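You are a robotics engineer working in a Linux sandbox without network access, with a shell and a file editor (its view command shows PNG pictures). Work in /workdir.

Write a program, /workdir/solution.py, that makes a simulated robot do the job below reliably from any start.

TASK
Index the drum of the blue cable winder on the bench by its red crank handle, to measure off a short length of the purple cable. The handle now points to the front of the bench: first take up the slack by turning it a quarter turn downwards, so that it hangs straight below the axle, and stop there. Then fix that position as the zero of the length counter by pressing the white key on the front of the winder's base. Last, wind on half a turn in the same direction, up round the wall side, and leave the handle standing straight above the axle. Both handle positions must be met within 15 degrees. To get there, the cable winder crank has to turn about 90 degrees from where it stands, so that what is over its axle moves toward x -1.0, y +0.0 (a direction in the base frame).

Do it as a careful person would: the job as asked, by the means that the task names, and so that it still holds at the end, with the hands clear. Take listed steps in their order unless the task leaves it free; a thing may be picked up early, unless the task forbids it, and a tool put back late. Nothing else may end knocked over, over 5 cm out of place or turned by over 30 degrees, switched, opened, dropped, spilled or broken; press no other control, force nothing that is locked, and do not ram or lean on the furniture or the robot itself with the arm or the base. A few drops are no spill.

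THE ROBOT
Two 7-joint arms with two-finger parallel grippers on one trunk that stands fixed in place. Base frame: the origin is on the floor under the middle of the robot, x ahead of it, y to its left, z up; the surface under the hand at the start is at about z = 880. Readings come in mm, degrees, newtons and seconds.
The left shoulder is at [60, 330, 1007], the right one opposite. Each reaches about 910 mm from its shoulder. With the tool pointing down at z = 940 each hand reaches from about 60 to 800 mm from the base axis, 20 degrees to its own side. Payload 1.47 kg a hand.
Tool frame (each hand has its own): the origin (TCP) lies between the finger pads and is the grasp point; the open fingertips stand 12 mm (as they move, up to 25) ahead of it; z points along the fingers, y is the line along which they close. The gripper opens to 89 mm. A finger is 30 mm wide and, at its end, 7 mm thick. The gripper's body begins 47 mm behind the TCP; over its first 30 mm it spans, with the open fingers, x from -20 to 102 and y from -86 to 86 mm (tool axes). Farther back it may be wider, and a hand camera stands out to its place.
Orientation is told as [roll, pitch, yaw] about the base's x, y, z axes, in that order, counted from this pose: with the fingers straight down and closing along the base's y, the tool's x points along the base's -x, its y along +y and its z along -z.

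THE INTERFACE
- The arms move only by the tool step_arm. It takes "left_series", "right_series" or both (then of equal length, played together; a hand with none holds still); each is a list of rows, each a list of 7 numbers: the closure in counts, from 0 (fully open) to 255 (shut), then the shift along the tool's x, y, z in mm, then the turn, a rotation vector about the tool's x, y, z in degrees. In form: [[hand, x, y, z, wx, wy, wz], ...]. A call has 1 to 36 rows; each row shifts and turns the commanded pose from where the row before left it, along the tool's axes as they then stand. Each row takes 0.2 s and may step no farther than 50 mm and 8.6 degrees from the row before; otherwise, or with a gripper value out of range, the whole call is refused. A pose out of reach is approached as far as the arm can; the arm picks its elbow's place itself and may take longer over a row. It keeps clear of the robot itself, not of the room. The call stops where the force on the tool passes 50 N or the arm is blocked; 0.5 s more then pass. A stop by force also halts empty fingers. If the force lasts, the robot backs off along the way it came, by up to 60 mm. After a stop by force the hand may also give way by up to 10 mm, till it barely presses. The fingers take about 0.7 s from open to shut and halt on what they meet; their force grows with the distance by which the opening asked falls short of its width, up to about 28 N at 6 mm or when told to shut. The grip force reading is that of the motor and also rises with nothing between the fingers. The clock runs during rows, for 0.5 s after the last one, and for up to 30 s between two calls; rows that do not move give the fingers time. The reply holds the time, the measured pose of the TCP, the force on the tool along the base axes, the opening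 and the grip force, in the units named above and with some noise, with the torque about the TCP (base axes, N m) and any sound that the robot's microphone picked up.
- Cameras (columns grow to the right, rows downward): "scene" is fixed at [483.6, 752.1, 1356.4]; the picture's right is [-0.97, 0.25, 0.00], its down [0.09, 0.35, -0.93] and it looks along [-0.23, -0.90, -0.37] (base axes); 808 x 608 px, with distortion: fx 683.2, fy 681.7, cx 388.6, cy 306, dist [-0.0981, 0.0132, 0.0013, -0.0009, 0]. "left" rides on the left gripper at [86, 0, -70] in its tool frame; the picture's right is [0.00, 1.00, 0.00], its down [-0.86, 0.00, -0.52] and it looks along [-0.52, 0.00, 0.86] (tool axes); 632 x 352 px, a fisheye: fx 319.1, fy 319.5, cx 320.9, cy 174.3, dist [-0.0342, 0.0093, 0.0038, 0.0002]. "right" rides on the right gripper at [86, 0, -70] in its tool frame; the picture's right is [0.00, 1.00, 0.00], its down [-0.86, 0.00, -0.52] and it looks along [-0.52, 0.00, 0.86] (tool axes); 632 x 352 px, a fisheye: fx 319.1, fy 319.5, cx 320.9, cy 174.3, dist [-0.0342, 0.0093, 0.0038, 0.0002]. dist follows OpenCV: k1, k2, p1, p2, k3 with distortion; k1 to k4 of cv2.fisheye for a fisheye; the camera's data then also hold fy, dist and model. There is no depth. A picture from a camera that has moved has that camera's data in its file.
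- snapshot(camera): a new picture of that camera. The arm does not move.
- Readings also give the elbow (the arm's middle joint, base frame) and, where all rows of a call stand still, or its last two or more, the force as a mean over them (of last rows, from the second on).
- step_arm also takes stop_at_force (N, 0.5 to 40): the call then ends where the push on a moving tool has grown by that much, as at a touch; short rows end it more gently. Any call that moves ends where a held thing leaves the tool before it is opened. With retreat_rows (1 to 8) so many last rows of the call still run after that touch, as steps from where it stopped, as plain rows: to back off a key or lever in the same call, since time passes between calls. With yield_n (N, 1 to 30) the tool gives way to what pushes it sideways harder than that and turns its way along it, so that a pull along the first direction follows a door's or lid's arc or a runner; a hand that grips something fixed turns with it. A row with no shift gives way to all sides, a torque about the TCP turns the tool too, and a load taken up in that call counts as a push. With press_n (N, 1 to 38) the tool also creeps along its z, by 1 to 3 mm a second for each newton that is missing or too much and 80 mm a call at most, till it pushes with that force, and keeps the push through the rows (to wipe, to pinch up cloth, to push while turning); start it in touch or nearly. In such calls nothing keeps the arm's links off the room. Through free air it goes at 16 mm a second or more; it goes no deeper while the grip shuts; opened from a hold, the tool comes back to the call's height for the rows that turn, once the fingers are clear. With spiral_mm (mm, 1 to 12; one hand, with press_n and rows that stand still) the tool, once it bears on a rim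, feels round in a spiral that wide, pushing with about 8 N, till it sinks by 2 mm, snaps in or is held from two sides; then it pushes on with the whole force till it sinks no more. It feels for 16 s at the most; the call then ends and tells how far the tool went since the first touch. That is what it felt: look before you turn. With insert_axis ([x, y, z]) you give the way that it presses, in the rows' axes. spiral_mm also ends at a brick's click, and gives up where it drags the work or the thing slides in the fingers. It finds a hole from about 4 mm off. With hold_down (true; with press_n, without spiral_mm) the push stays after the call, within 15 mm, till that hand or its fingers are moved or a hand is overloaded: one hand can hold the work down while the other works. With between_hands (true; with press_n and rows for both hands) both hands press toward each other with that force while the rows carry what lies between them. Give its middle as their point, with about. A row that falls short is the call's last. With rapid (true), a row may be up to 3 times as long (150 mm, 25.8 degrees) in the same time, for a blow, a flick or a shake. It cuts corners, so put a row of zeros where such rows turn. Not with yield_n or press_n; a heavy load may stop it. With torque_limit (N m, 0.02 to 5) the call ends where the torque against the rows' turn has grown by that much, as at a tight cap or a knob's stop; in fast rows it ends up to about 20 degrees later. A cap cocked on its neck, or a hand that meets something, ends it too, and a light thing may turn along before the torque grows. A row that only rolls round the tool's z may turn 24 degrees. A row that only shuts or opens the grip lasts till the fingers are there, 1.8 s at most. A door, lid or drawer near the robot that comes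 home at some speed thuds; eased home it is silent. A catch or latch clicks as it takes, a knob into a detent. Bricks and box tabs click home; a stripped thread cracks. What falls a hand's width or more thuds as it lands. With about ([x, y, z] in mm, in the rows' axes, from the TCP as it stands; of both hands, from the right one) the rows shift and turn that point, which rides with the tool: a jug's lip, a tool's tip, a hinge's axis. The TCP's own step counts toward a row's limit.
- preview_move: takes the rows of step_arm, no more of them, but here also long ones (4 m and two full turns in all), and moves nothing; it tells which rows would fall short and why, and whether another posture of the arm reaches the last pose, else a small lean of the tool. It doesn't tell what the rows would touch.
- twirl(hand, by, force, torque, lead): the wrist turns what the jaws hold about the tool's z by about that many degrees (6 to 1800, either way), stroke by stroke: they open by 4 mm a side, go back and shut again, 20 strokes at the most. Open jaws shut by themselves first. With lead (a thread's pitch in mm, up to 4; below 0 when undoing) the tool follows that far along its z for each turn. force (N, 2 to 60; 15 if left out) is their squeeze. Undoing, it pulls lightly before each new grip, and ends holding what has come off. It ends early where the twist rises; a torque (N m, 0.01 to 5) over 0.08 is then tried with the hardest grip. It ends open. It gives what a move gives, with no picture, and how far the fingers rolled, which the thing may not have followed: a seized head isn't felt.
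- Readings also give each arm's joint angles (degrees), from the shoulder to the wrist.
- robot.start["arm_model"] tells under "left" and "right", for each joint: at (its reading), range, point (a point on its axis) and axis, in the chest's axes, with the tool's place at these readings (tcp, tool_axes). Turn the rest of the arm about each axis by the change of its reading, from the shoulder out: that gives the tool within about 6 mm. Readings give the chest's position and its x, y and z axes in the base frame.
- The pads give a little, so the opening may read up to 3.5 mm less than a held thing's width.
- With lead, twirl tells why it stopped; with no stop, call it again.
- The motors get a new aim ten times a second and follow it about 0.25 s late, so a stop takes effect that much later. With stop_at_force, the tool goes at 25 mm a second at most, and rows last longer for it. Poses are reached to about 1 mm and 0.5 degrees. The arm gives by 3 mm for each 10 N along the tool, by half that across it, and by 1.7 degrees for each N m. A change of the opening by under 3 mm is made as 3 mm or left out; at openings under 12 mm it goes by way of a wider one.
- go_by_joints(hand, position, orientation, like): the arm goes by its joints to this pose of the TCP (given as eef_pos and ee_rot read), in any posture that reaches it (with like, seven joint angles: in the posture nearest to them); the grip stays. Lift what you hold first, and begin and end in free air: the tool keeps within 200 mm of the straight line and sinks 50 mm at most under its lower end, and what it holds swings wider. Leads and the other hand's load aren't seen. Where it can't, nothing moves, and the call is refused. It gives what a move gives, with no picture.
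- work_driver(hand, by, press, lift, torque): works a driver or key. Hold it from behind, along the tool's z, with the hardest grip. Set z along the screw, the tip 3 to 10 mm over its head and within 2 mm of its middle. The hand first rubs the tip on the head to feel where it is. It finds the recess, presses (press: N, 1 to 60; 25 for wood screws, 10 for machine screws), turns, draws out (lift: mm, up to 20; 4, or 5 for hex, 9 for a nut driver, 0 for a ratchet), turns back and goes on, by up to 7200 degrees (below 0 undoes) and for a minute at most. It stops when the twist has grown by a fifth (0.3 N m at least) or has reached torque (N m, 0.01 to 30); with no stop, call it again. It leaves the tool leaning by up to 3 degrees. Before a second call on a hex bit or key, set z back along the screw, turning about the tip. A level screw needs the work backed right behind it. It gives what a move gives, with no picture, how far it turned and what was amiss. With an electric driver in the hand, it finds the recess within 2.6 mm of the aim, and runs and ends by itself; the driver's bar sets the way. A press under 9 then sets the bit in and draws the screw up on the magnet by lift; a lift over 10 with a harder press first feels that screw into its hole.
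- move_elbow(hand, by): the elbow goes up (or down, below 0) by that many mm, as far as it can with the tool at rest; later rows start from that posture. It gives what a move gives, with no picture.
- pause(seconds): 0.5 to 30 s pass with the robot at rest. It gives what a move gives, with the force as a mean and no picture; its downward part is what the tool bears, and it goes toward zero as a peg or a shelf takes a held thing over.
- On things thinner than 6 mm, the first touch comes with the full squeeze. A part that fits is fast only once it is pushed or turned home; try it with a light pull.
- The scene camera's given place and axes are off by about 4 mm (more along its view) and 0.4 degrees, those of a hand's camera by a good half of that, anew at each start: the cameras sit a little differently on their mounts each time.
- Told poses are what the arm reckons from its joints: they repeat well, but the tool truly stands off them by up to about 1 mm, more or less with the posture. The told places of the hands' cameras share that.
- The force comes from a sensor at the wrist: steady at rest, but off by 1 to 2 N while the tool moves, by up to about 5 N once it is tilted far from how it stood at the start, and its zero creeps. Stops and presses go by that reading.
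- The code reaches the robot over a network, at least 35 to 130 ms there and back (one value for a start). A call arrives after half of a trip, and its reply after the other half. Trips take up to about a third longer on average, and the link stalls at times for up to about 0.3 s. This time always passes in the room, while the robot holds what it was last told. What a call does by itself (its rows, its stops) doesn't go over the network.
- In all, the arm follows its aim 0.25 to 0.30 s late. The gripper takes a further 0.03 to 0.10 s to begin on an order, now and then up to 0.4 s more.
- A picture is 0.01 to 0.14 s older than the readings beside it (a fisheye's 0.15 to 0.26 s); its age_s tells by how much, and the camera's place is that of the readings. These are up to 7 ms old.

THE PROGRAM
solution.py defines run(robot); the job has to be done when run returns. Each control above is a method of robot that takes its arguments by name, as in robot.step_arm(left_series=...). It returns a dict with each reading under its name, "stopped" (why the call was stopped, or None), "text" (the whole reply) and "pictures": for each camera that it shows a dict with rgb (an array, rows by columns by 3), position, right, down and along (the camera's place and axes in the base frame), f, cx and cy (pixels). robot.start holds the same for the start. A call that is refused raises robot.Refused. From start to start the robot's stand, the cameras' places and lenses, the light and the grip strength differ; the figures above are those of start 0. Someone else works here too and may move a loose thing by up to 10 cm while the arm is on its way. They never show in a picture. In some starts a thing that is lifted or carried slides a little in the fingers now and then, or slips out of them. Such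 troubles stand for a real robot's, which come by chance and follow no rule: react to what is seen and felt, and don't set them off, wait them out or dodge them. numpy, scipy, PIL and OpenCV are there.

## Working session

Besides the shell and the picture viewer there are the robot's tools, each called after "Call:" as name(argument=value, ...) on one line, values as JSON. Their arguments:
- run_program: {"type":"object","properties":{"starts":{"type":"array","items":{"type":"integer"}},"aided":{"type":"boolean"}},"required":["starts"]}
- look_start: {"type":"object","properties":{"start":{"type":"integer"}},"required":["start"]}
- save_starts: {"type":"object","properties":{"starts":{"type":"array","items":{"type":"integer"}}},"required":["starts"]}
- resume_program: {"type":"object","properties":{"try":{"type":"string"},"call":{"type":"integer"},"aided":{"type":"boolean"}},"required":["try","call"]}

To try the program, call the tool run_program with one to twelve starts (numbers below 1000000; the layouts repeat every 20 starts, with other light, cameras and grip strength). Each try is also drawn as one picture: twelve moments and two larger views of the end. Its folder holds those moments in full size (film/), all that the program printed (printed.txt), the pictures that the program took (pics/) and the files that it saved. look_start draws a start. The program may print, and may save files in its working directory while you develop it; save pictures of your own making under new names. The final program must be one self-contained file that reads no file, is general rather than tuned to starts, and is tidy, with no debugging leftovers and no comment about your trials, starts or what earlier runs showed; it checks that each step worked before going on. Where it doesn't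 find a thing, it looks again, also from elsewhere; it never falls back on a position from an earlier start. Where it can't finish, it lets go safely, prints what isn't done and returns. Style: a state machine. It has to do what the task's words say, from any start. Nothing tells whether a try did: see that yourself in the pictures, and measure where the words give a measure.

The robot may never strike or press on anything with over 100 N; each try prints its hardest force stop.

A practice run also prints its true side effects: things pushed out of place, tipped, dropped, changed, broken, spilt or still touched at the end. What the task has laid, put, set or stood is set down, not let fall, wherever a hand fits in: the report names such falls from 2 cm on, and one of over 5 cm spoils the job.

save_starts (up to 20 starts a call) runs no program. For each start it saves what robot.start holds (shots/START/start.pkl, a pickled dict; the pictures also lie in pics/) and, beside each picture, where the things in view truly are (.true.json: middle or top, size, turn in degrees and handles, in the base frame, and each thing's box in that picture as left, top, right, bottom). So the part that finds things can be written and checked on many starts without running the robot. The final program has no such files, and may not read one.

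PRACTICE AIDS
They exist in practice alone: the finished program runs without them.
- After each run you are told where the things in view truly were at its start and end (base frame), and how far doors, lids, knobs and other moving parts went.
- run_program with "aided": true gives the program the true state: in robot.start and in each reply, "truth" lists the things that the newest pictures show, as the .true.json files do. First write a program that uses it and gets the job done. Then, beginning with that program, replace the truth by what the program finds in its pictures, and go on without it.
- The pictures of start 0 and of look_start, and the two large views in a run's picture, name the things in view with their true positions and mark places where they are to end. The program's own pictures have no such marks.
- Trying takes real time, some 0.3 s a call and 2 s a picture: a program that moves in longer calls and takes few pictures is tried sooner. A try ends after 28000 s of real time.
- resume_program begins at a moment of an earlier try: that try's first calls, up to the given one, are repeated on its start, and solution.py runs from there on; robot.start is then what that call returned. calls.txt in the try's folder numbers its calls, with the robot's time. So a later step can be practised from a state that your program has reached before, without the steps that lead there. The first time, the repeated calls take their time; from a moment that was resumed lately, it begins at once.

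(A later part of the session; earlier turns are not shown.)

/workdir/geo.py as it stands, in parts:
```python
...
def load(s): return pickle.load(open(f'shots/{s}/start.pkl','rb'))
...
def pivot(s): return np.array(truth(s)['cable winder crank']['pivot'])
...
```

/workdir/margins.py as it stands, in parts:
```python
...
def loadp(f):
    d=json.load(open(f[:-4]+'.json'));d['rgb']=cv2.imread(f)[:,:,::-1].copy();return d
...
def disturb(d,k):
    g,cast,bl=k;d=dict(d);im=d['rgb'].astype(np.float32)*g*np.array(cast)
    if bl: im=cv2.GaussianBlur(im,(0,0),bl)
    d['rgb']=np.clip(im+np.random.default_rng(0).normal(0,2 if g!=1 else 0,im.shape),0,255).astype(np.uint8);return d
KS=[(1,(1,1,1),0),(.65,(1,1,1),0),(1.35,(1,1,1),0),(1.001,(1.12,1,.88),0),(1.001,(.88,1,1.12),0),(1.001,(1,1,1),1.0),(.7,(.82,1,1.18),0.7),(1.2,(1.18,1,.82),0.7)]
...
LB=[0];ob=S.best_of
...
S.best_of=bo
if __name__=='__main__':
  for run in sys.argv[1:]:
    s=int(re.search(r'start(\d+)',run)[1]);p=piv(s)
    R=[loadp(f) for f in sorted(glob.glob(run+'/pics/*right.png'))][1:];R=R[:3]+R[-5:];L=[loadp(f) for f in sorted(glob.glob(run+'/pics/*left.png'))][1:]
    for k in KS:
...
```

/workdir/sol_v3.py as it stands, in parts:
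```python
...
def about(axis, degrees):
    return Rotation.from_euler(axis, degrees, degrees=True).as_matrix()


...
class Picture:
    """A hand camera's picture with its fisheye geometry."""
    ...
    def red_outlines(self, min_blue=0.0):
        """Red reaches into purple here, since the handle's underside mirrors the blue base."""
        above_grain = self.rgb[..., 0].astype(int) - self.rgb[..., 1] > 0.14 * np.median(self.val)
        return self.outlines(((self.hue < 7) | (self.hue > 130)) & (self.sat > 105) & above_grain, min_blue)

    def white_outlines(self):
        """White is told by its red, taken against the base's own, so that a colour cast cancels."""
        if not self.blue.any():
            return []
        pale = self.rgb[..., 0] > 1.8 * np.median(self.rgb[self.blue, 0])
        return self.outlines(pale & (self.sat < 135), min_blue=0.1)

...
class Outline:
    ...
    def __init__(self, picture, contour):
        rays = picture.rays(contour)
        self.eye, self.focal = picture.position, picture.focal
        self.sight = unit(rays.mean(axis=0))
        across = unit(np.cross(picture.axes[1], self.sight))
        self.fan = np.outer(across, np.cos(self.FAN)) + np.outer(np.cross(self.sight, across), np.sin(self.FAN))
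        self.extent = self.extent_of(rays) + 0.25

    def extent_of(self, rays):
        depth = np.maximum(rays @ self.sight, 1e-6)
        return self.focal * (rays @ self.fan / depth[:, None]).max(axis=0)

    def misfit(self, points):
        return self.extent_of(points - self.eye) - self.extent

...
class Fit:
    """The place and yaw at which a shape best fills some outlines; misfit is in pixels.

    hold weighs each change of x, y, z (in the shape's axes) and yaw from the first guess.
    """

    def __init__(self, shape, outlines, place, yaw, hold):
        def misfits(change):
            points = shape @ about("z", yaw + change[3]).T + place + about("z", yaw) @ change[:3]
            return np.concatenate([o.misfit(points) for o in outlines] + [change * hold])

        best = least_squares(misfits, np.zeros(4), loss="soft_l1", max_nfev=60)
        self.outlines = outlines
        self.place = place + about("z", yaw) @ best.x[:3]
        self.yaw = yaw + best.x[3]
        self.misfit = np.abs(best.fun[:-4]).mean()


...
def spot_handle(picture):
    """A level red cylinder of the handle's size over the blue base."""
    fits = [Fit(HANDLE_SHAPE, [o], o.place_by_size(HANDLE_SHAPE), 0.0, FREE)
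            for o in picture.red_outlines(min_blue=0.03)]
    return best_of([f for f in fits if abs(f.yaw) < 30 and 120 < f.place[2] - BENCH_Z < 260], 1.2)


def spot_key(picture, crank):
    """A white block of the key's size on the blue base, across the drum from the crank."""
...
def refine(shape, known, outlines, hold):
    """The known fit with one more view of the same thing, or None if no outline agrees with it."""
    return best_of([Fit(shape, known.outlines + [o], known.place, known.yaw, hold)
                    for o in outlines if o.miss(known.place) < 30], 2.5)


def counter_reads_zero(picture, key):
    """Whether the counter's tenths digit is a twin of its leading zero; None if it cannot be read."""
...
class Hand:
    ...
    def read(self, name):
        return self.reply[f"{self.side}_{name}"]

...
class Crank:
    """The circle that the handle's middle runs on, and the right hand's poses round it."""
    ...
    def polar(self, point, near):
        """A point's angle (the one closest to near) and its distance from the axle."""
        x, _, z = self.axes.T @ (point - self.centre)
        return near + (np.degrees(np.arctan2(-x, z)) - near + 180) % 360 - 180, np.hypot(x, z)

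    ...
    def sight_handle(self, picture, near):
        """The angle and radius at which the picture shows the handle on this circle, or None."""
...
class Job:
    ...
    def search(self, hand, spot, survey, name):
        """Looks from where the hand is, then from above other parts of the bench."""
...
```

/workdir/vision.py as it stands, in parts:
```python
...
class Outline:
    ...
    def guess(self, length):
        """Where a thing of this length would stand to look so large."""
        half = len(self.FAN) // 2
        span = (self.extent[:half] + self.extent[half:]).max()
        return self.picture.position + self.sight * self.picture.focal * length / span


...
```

View /workdir/view_diag.png

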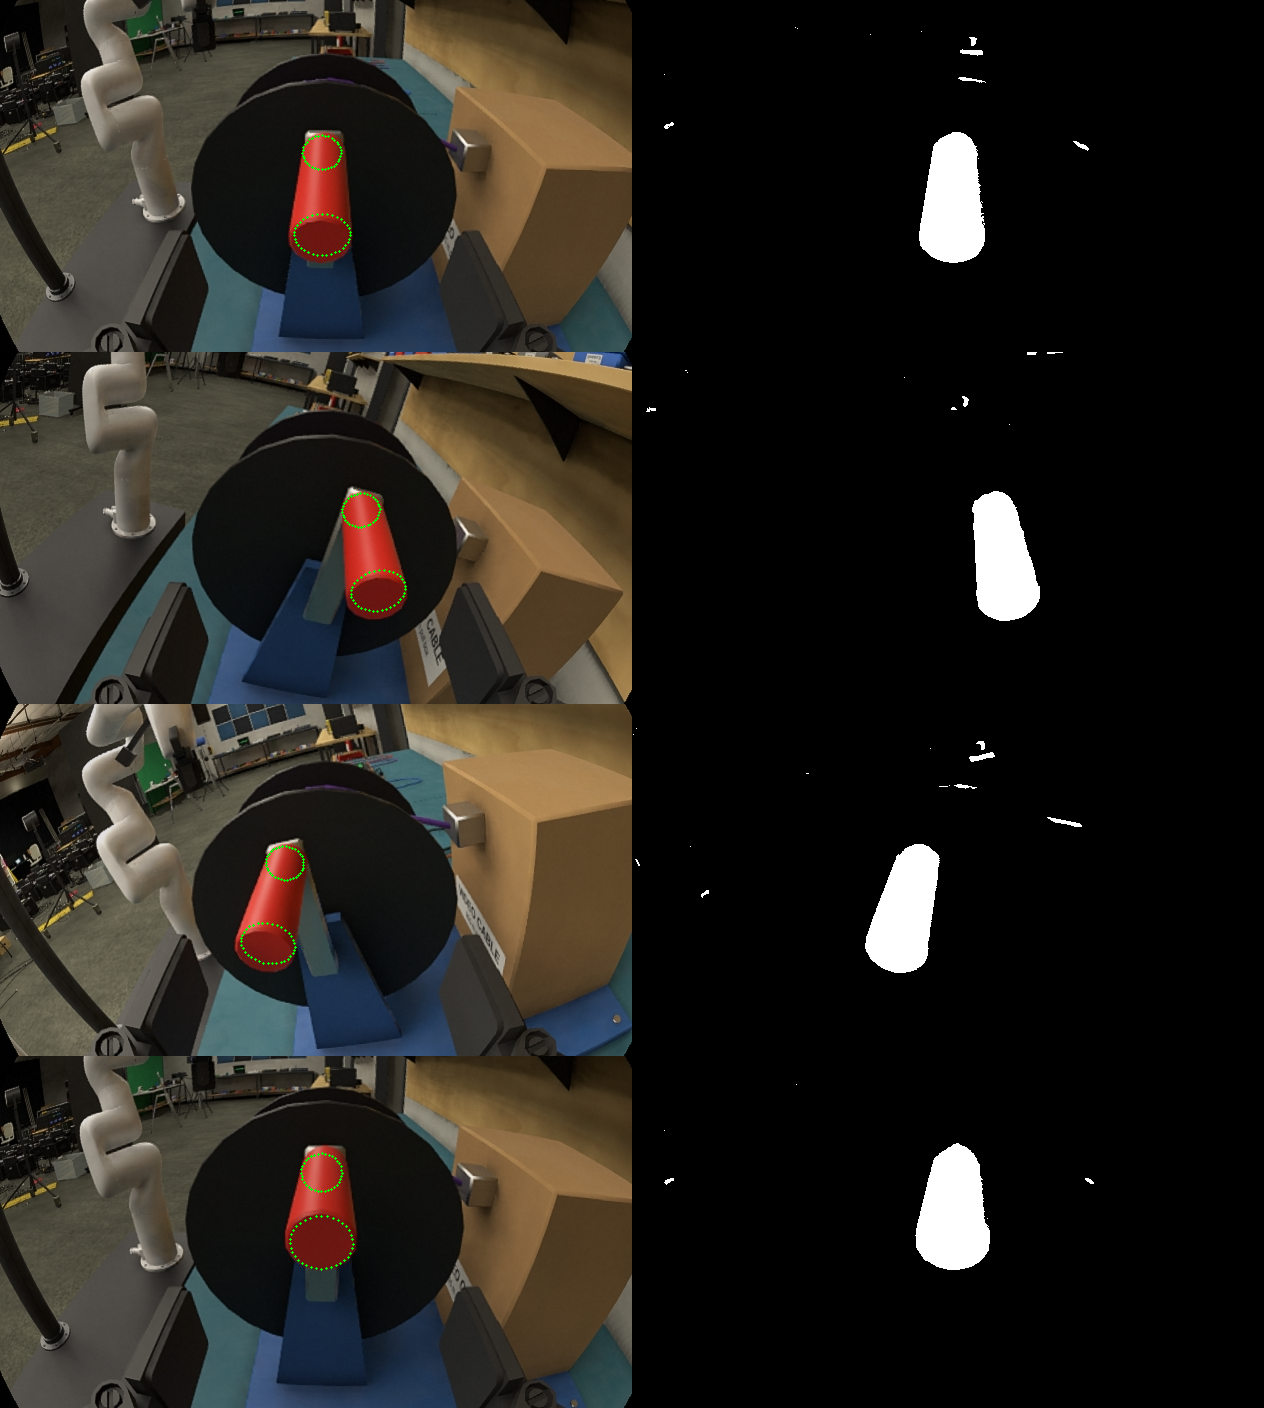

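```bash
cd /workdir && cat > sweep2.py <<'EOF'
import sys,glob,json,re,cv2,numpy as np,types
from multiprocessing import Pool
import geo
from margins import loadp,disturb,KS
SRC=open('sol_v3.py').read()
def variant(subs):
    s=SRC
    for a,b in subs:
        assert s.count(a)==1,a
        s=s.replace(a,b)
    m=types.ModuleType('m');exec(s,m.__dict__);return m
def CAM(w):
    return [('self.eye, self.focal = picture.position, picture.focal','self.eye, self.axes, self.focal = picture.position, picture.axes, picture.focal'),
    ('def misfit(self, points):\n        return self.extent_of(points - self.eye)','def misfit(self, points, e):\n        return self.extent_of(points - self.eye - e @ self.axes)'),
    ('[o.misfit(points) for o in outlines] + [change * hold]','[o.misfit(points, change[4:]) for o in outlines] + [change * (hold + %r)]'%(w,)),
    ('np.zeros(4), loss','np.zeros(7), loss'),('best.fun[:-4]','best.fun[:-7]'),
    ('        self.yaw = yaw + best.x[3]\n','        self.yaw = yaw + best.x[3]; self.e = best.x[4:]\n')]
V={'v3':[],'a0.5':CAM((30,30,.5)),'a0.25':CAM((30,30,.25)),'a0.1':CAM((30,30,.1)),'f1':CAM((1.,1.,.25)),'f.5':CAM((.5,.5,.25))}
def job(a):
    name,run,ks=a;S=variant(V[name]);LB=[0];ob=S.best_of
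    def bo(f,m):
        LB[0]=ob(f,99);return ob(f,m)
    S.best_of=bo
    s=int(re.search(r'start(\d+)',run)[1]);p=geo.pivot(s%20);out=[]
    R=[loadp(f) for f in sorted(glob.glob(run+'/pics/*right.png'))][1:9];L=[loadp(f) for f in sorted(glob.glob(run+'/pics/*left.png'))][1:]
    class H: place=p+[-85,-140,0];yaw=0
    for ki in ks:
        k=KS[ki]
        r=[S.Picture(disturb(d,k)) for d in R];l=[S.Picture(disturb(d,k)) for d in L];f=[];e=np.full(18,np.nan)
        h=S.spot_handle(r[0])
        for P in r[1:4]:
            if h: h=S.refine(S.HANDLE_SHAPE,h,P.red_outlines(),S.FREE)
        if not h: f.append('H')
        else:
            c=S.Crank(h);e[0:3]=c.centre-p-[0,-140,0];e[3]=h.yaw;e[4]=h.misfit;e[15]=getattr(h,'e',[0]*3)[2]
            for i,(P,a) in enumerate(zip([r[4],r[5],r[7]],(90,180,360))):
                v=c.sight_handle(P,a)
                if not v or abs(v[0]-a)>5: f.append('S%d'%a)
                if LB[0]:
                    e[5+i]=LB[0].misfit
                    true=p+[0,-140,0]+85*S.about('y',-c.polar(LB[0].place,a)[0])@S.UP
                    e[8+i]=c.polar(LB[0].place,a)[1]-c.polar(true,a)[1]
        h=S.spot_key(l[0],S.Crank(H))
        for P in l[1:4]:
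            if h: h=S.refine(S.KEY_SHAPE,h,P.white_outlines(),S.KEEP_YAW)
        if not h: f.append('K')
        else:
            e[11:14]=h.place-p-[-55,120,-157];e[14]=h.misfit;e[16]=getattr(h,'e',[0]*3)[2]
            if [S.counter_reads_zero(P,h) for P in l[3:5]]!=[False,True]: f.append('C')
        out.append((s,ki,f,e[:17]))
    return out
def report(names,runs,ks):
    np.set_printoptions(linewidth=200,suppress=True,formatter={'float':lambda x:'%5.1f'%x})
    print('       ','    '.join('cx cy cz yw mf m1 m2 m3 r1 r2 r3 kx ky kz km eR eL'.split()).rjust(103))
    with Pool() as P:
        for n in names:
            o=sum(P.map(job,[(n,r,ks) for r in runs]),[])
            E=np.array([x[3] for x in o])
            print(n,[(x[0],x[1],x[2]) for x in o if x[2]])
            for t,fn in (('mean',np.nanmean),('sd  ',np.nanstd),('max ',lambda a,ax:np.nanmax(np.abs(a),ax))): print('   ',t,fn(E,0),flush=True)
            print('    4022',[x[3] for x in o if x[0]==4022][0])
if __name__=='__main__':
    report(sys.argv[1:] or V,sorted(glob.glob('runs/01[01]_start*')),[0])
EOF
time python sweep2.py
```

```text
             cx    cy    cz    yw    mf    m1    m2    m3    r1    r2    r3    kx    ky    kz    km    eR    eL
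v3 [(4022, 0, ['S360'])]
    mean [ -0.9  -1.2   0.5   0.3   1.0   0.9   1.4   1.6   0.9  -0.4   1.1   0.8  -0.9  -1.5   0.6   0.0   0.0]
    sd   [  1.7   2.4   1.4   0.7   0.3   0.3   0.5   0.9   1.7   2.1   2.5   2.2   1.7   1.2   0.1   0.0   0.0]
    max  [  4.6   5.6   3.8   1.6   1.9   1.8   2.5   5.3   5.4   6.5   8.1   4.0   3.7   3.7   0.9   0.0   0.0]
    4022 [  2.1   4.1   1.3   1.4   1.9   1.8   2.5   5.3  -3.6  -6.5  -4.3   1.2  -0.7  -1.5   0.4   0.0   0.0]
a0.5 []
    mean [ -1.0  -1.4   0.6   0.2   0.7   0.6   0.6   0.8   1.7  -1.6   1.1   0.6  -1.1  -1.3   0.5   0.4  -1.0]
    sd   [  1.7   1.8   1.4   0.3   0.1   0.1   0.1   0.1   1.6   1.7   2.1   2.4   1.7   1.2   0.1   3.2   2.8]
    max  [  4.3   5.5   4.0   0.9   1.1   0.8   0.8   0.9   5.1   5.7   6.1   4.6   4.0   4.0   0.6   8.0   7.0]
    4022 [  1.3   0.8   1.3   0.4   0.6   0.6   0.5   0.7   0.0  -2.6  -1.8   1.0  -0.8  -1.3   0.4   8.0  -0.6]
a0.25 []
    mean [ -1.0  -1.4   0.6   0.2   0.7   0.6   0.6   0.8   1.7  -1.7   1.1   0.6  -1.1  -1.3   0.5   0.4  -1.1]
    sd   [  1.7   1.8   1.4   0.3   0.1   0.1   0.1   0.1   1.6   1.7   2.1   2.4   1.7   1.2   0.1   3.2   3.0]
    max  [  4.3   5.5   4.0   0.8   1.1   0.8   0.8   0.9   5.1   5.9   6.0   4.6   4.1   4.0   0.6   8.0   7.3]
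    4022 [  1.3   0.8   1.3   0.4   0.6   0.5   0.5   0.7   0.1  -2.6  -1.7   1.0  -0.8  -1.3   0.4   8.0  -0.7]
a0.1 []
    mean [ -1.0  -1.4   0.6   0.2   0.7   0.6   0.5   0.8   1.7  -1.7   1.1   0.6  -1.1  -1.3   0.5   0.4  -1.1]
    sd   [  1.7   1.8   1.4   0.3   0.1   0.1   0.1   0.1   1.6   1.7   2.1   2.4   1.7   1.3   0.1   3.3   3.1]
    max  [  4.3   5.5   4.0   0.8   1.1   0.8   0.8   0.9   5.0   6.0   6.0   4.7   4.1   4.0   0.6   8.1   7.4]
    4022 [  1.3   0.8   1.3   0.3   0.6   0.5   0.5   0.7   0.1  -2.5  -1.7   0.9  -0.8  -1.3   0.4   8.1  -0.7]
f1 []
    mean [  0.4  -1.8   0.5   0.2   0.6   0.6   0.5   0.8   1.8  -1.7   1.3   1.6   0.0  -1.8   0.4   0.4  -0.5]
    sd   [  0.8   1.2   0.7   0.2   0.1   0.1   0.1   0.1   1.7   1.8   2.2   1.3   1.3   1.3   0.0   3.2   2.8]
    max  [  1.9   5.4   2.1   0.6   0.7   0.8   0.7   0.9   4.9   5.7   5.7   4.4   3.4   4.0   0.5   8.0   7.6]
    4022 [  1.4   0.7   1.2   0.3   0.6   0.5   0.5   0.7   0.1  -2.6  -1.5   1.2  -0.6  -1.5   0.4   8.0  -0.6]
f.5 []
    mean [  0.9  -1.7   0.6   0.2   0.6   0.6   0.5   0.8   1.8  -1.7   1.2   2.3   0.6  -2.1   0.4   0.4  -0.2]
    sd   [  0.9   1.2   0.7   0.2   0.1   0.1   0.1   0.1   1.7   1.8   2.1   1.3   1.4   1.3   0.0   3.2   2.8]
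    max  [  3.2   5.3   2.5   0.6   0.7   0.8   0.7   0.9   4.9   5.8   5.2   5.6   4.2   4.0   0.5   8.0   8.0]
    4022 [  1.4   0.7   1.2   0.3   0.6   0.5   0.5   0.7   0.2  -2.5  -1.0   1.6  -0.3  -1.6   0.4   8.0  -0.5]
real	0m45.983s
user	1m22.529s
sys	0m5.245s
```

```bash
cd /workdir && python - <<'EOF'
s=open('sol_v3.py').read()
def sub(a,b):
    global s
    assert s.count(a)==1,a
    s=s.replace(a,b)
sub('self.eye, self.focal = picture.position, picture.focal','self.eye, self.camera_axes, self.focal = picture.position, picture.axes, picture.focal')
sub('''    def misfit(self, points):
        return self.extent_of(points - self.eye) - self.extent''','''    def misfit(self, points, mount_error):
        return self.extent_of(points - self.eye - mount_error @ self.camera_axes) - self.extent''')
sub('''    hold weighs each change of x, y, z (in the shape's axes) and yaw from the first guess.
    """

    def __init__''','''    hold weighs each change of x, y, z (in the shape's axes) and yaw from the first guess.
    The camera sits a little off its told place, most of all along its view, so that is fitted too.
    """

    MOUNT_HOLD = (1.0, 1.0, 0.25)
    LIMITS = np.array([np.inf] * 4 + [10.0, 10.0, 18.0])

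    def __init__''')
sub('''            return np.concatenate([o.misfit(points) for o in outlines] + [change * hold])

        best = least_squares(misfits, np.zeros(4), loss="soft_l1", max_nfev=60)''','''            return np.concatenate([o.misfit(points, change[4:]) for o in outlines]
                                  + [change[:4] * hold, change[4:] * self.MOUNT_HOLD])

        best = least_squares(misfits, np.zeros(7), bounds=(-self.LIMITS, self.LIMITS), loss="soft_l1", max_nfev=60)''')
sub('best.fun[:-4]','best.fun[:-7]')
open('sol_v4.py','w').write(s)
EOF
cat > t4.py <<'EOF'
import sweep2,glob,time,os,numpy as np,geo
from sweep2 import *
sweep2.SRC=open('sol_v4.py').read()
if __name__=='__main__':
    runs=sorted(glob.glob('runs/01[0-9]_start*'))
    report(['v3'],runs,[0]);report(['v3'],runs,range(1,8))
    S=variant([])
    for k in KS:
        bad=[];mh=mk=0;eh=ek=0;T=0
        for s in sorted(map(int,os.listdir('shots'))):
            d=geo.load(s);p=geo.pivot(s)
            class H: place=p+[-85,-140,0];yaw=0
            a,b=disturb(d['pictures']['right'],k),disturb(d['pictures']['left'],k)
            t=time.time();h=S.spot_handle(S.Picture(a));q=S.spot_key(S.Picture(b),S.Crank(H));T=max(T,time.time()-t)
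            if not h: bad.append(('h',s))
            else: mh=max(mh,h.misfit);eh=max(eh,np.linalg.norm(h.place-p-[-85,-140,0]))
            if not q: bad.append(('k',s))
            else: mk=max(mk,q.misfit);ek=max(ek,np.linalg.norm(q.place-p-[-55,120,-157]))
        print(k,bad,'%.2f %.0f %.2f %.0f  %.2fs'%(mh,eh,mk,ek,T))
EOF
time python t4.py
```

```text
             cx    cy    cz    yw    mf    m1    m2    m3    r1    r2    r3    kx    ky    kz    km    eR    eL
v3 []
    mean [  0.4  -1.8   0.5   0.2   0.6   0.6   0.5   0.8   1.8  -1.7   1.3   1.6   0.0  -1.8   0.4   0.0   0.0]
    sd   [  0.8   1.2   0.7   0.2   0.1   0.1   0.1   0.1   1.7   1.8   2.2   1.3   1.3   1.3   0.0   0.0   0.0]
    max  [  1.9   5.4   2.1   0.6   0.7   0.8   0.7   0.9   4.9   5.7   5.7   4.4   3.4   4.0   0.5   0.0   0.0]
    4022 [  1.4   0.7   1.2   0.3   0.6   0.5   0.5   0.7   0.1  -2.6  -1.5   1.2  -0.6  -1.5   0.4   0.0   0.0]
             cx    cy    cz    yw    mf    m1    m2    m3    r1    r2    r3    kx    ky    kz    km    eR    eL
v3 []
    mean [  0.4  -1.8   0.5   0.4   0.7   0.8   0.6   0.9   2.3  -1.2   1.4   1.6   0.1  -1.8   0.4   0.0   0.0]
    sd   [  1.2   1.2   0.7   0.2   0.1   0.2   0.1   0.1   1.8   1.8   2.2   1.6   1.4   1.5   0.1   0.0   0.0]
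    max  [  4.0   5.3   2.2   1.1   1.6   2.2   1.0   1.3   6.1   5.8   7.3   5.0   3.8   6.4   0.7   0.0   0.0]
    4022 [  1.2   0.7   1.4   0.6   0.9   0.9   0.6   1.0   2.0  -1.7  -0.6   1.3  -0.7  -1.7   0.4   0.0   0.0]
(1, (1, 1, 1), 0) [] 0.54 7 0.41 17  0.08s
(0.65, (1, 1, 1), 0) [] 0.57 7 0.45 18  0.06s
(1.35, (1, 1, 1), 0) [] 0.57 7 0.39 18  0.07s
(1.001, (1.12, 1, 0.88), 0) [] 0.46 9 0.42 19  0.08s
(1.001, (0.88, 1, 1.12), 0) [] 0.57 11 0.47 20  0.09s
(1.001, (1, 1, 1), 1.0) [] 0.66 8 0.44 22  0.07s
(0.7, (0.82, 1, 1.18), 0.7) [] 0.67 12 0.40 29  0.14s
(1.2, (1.18, 1, 0.82), 0.7) [] 0.55 8 0.46 15  0.09s
real	1m19.580s
user	2m0.274s
sys	0m7.541s
```

```bash
cd /workdir && cp sol_v4.py solution.py && python -c "import solution"
```

```text
(no output)
```

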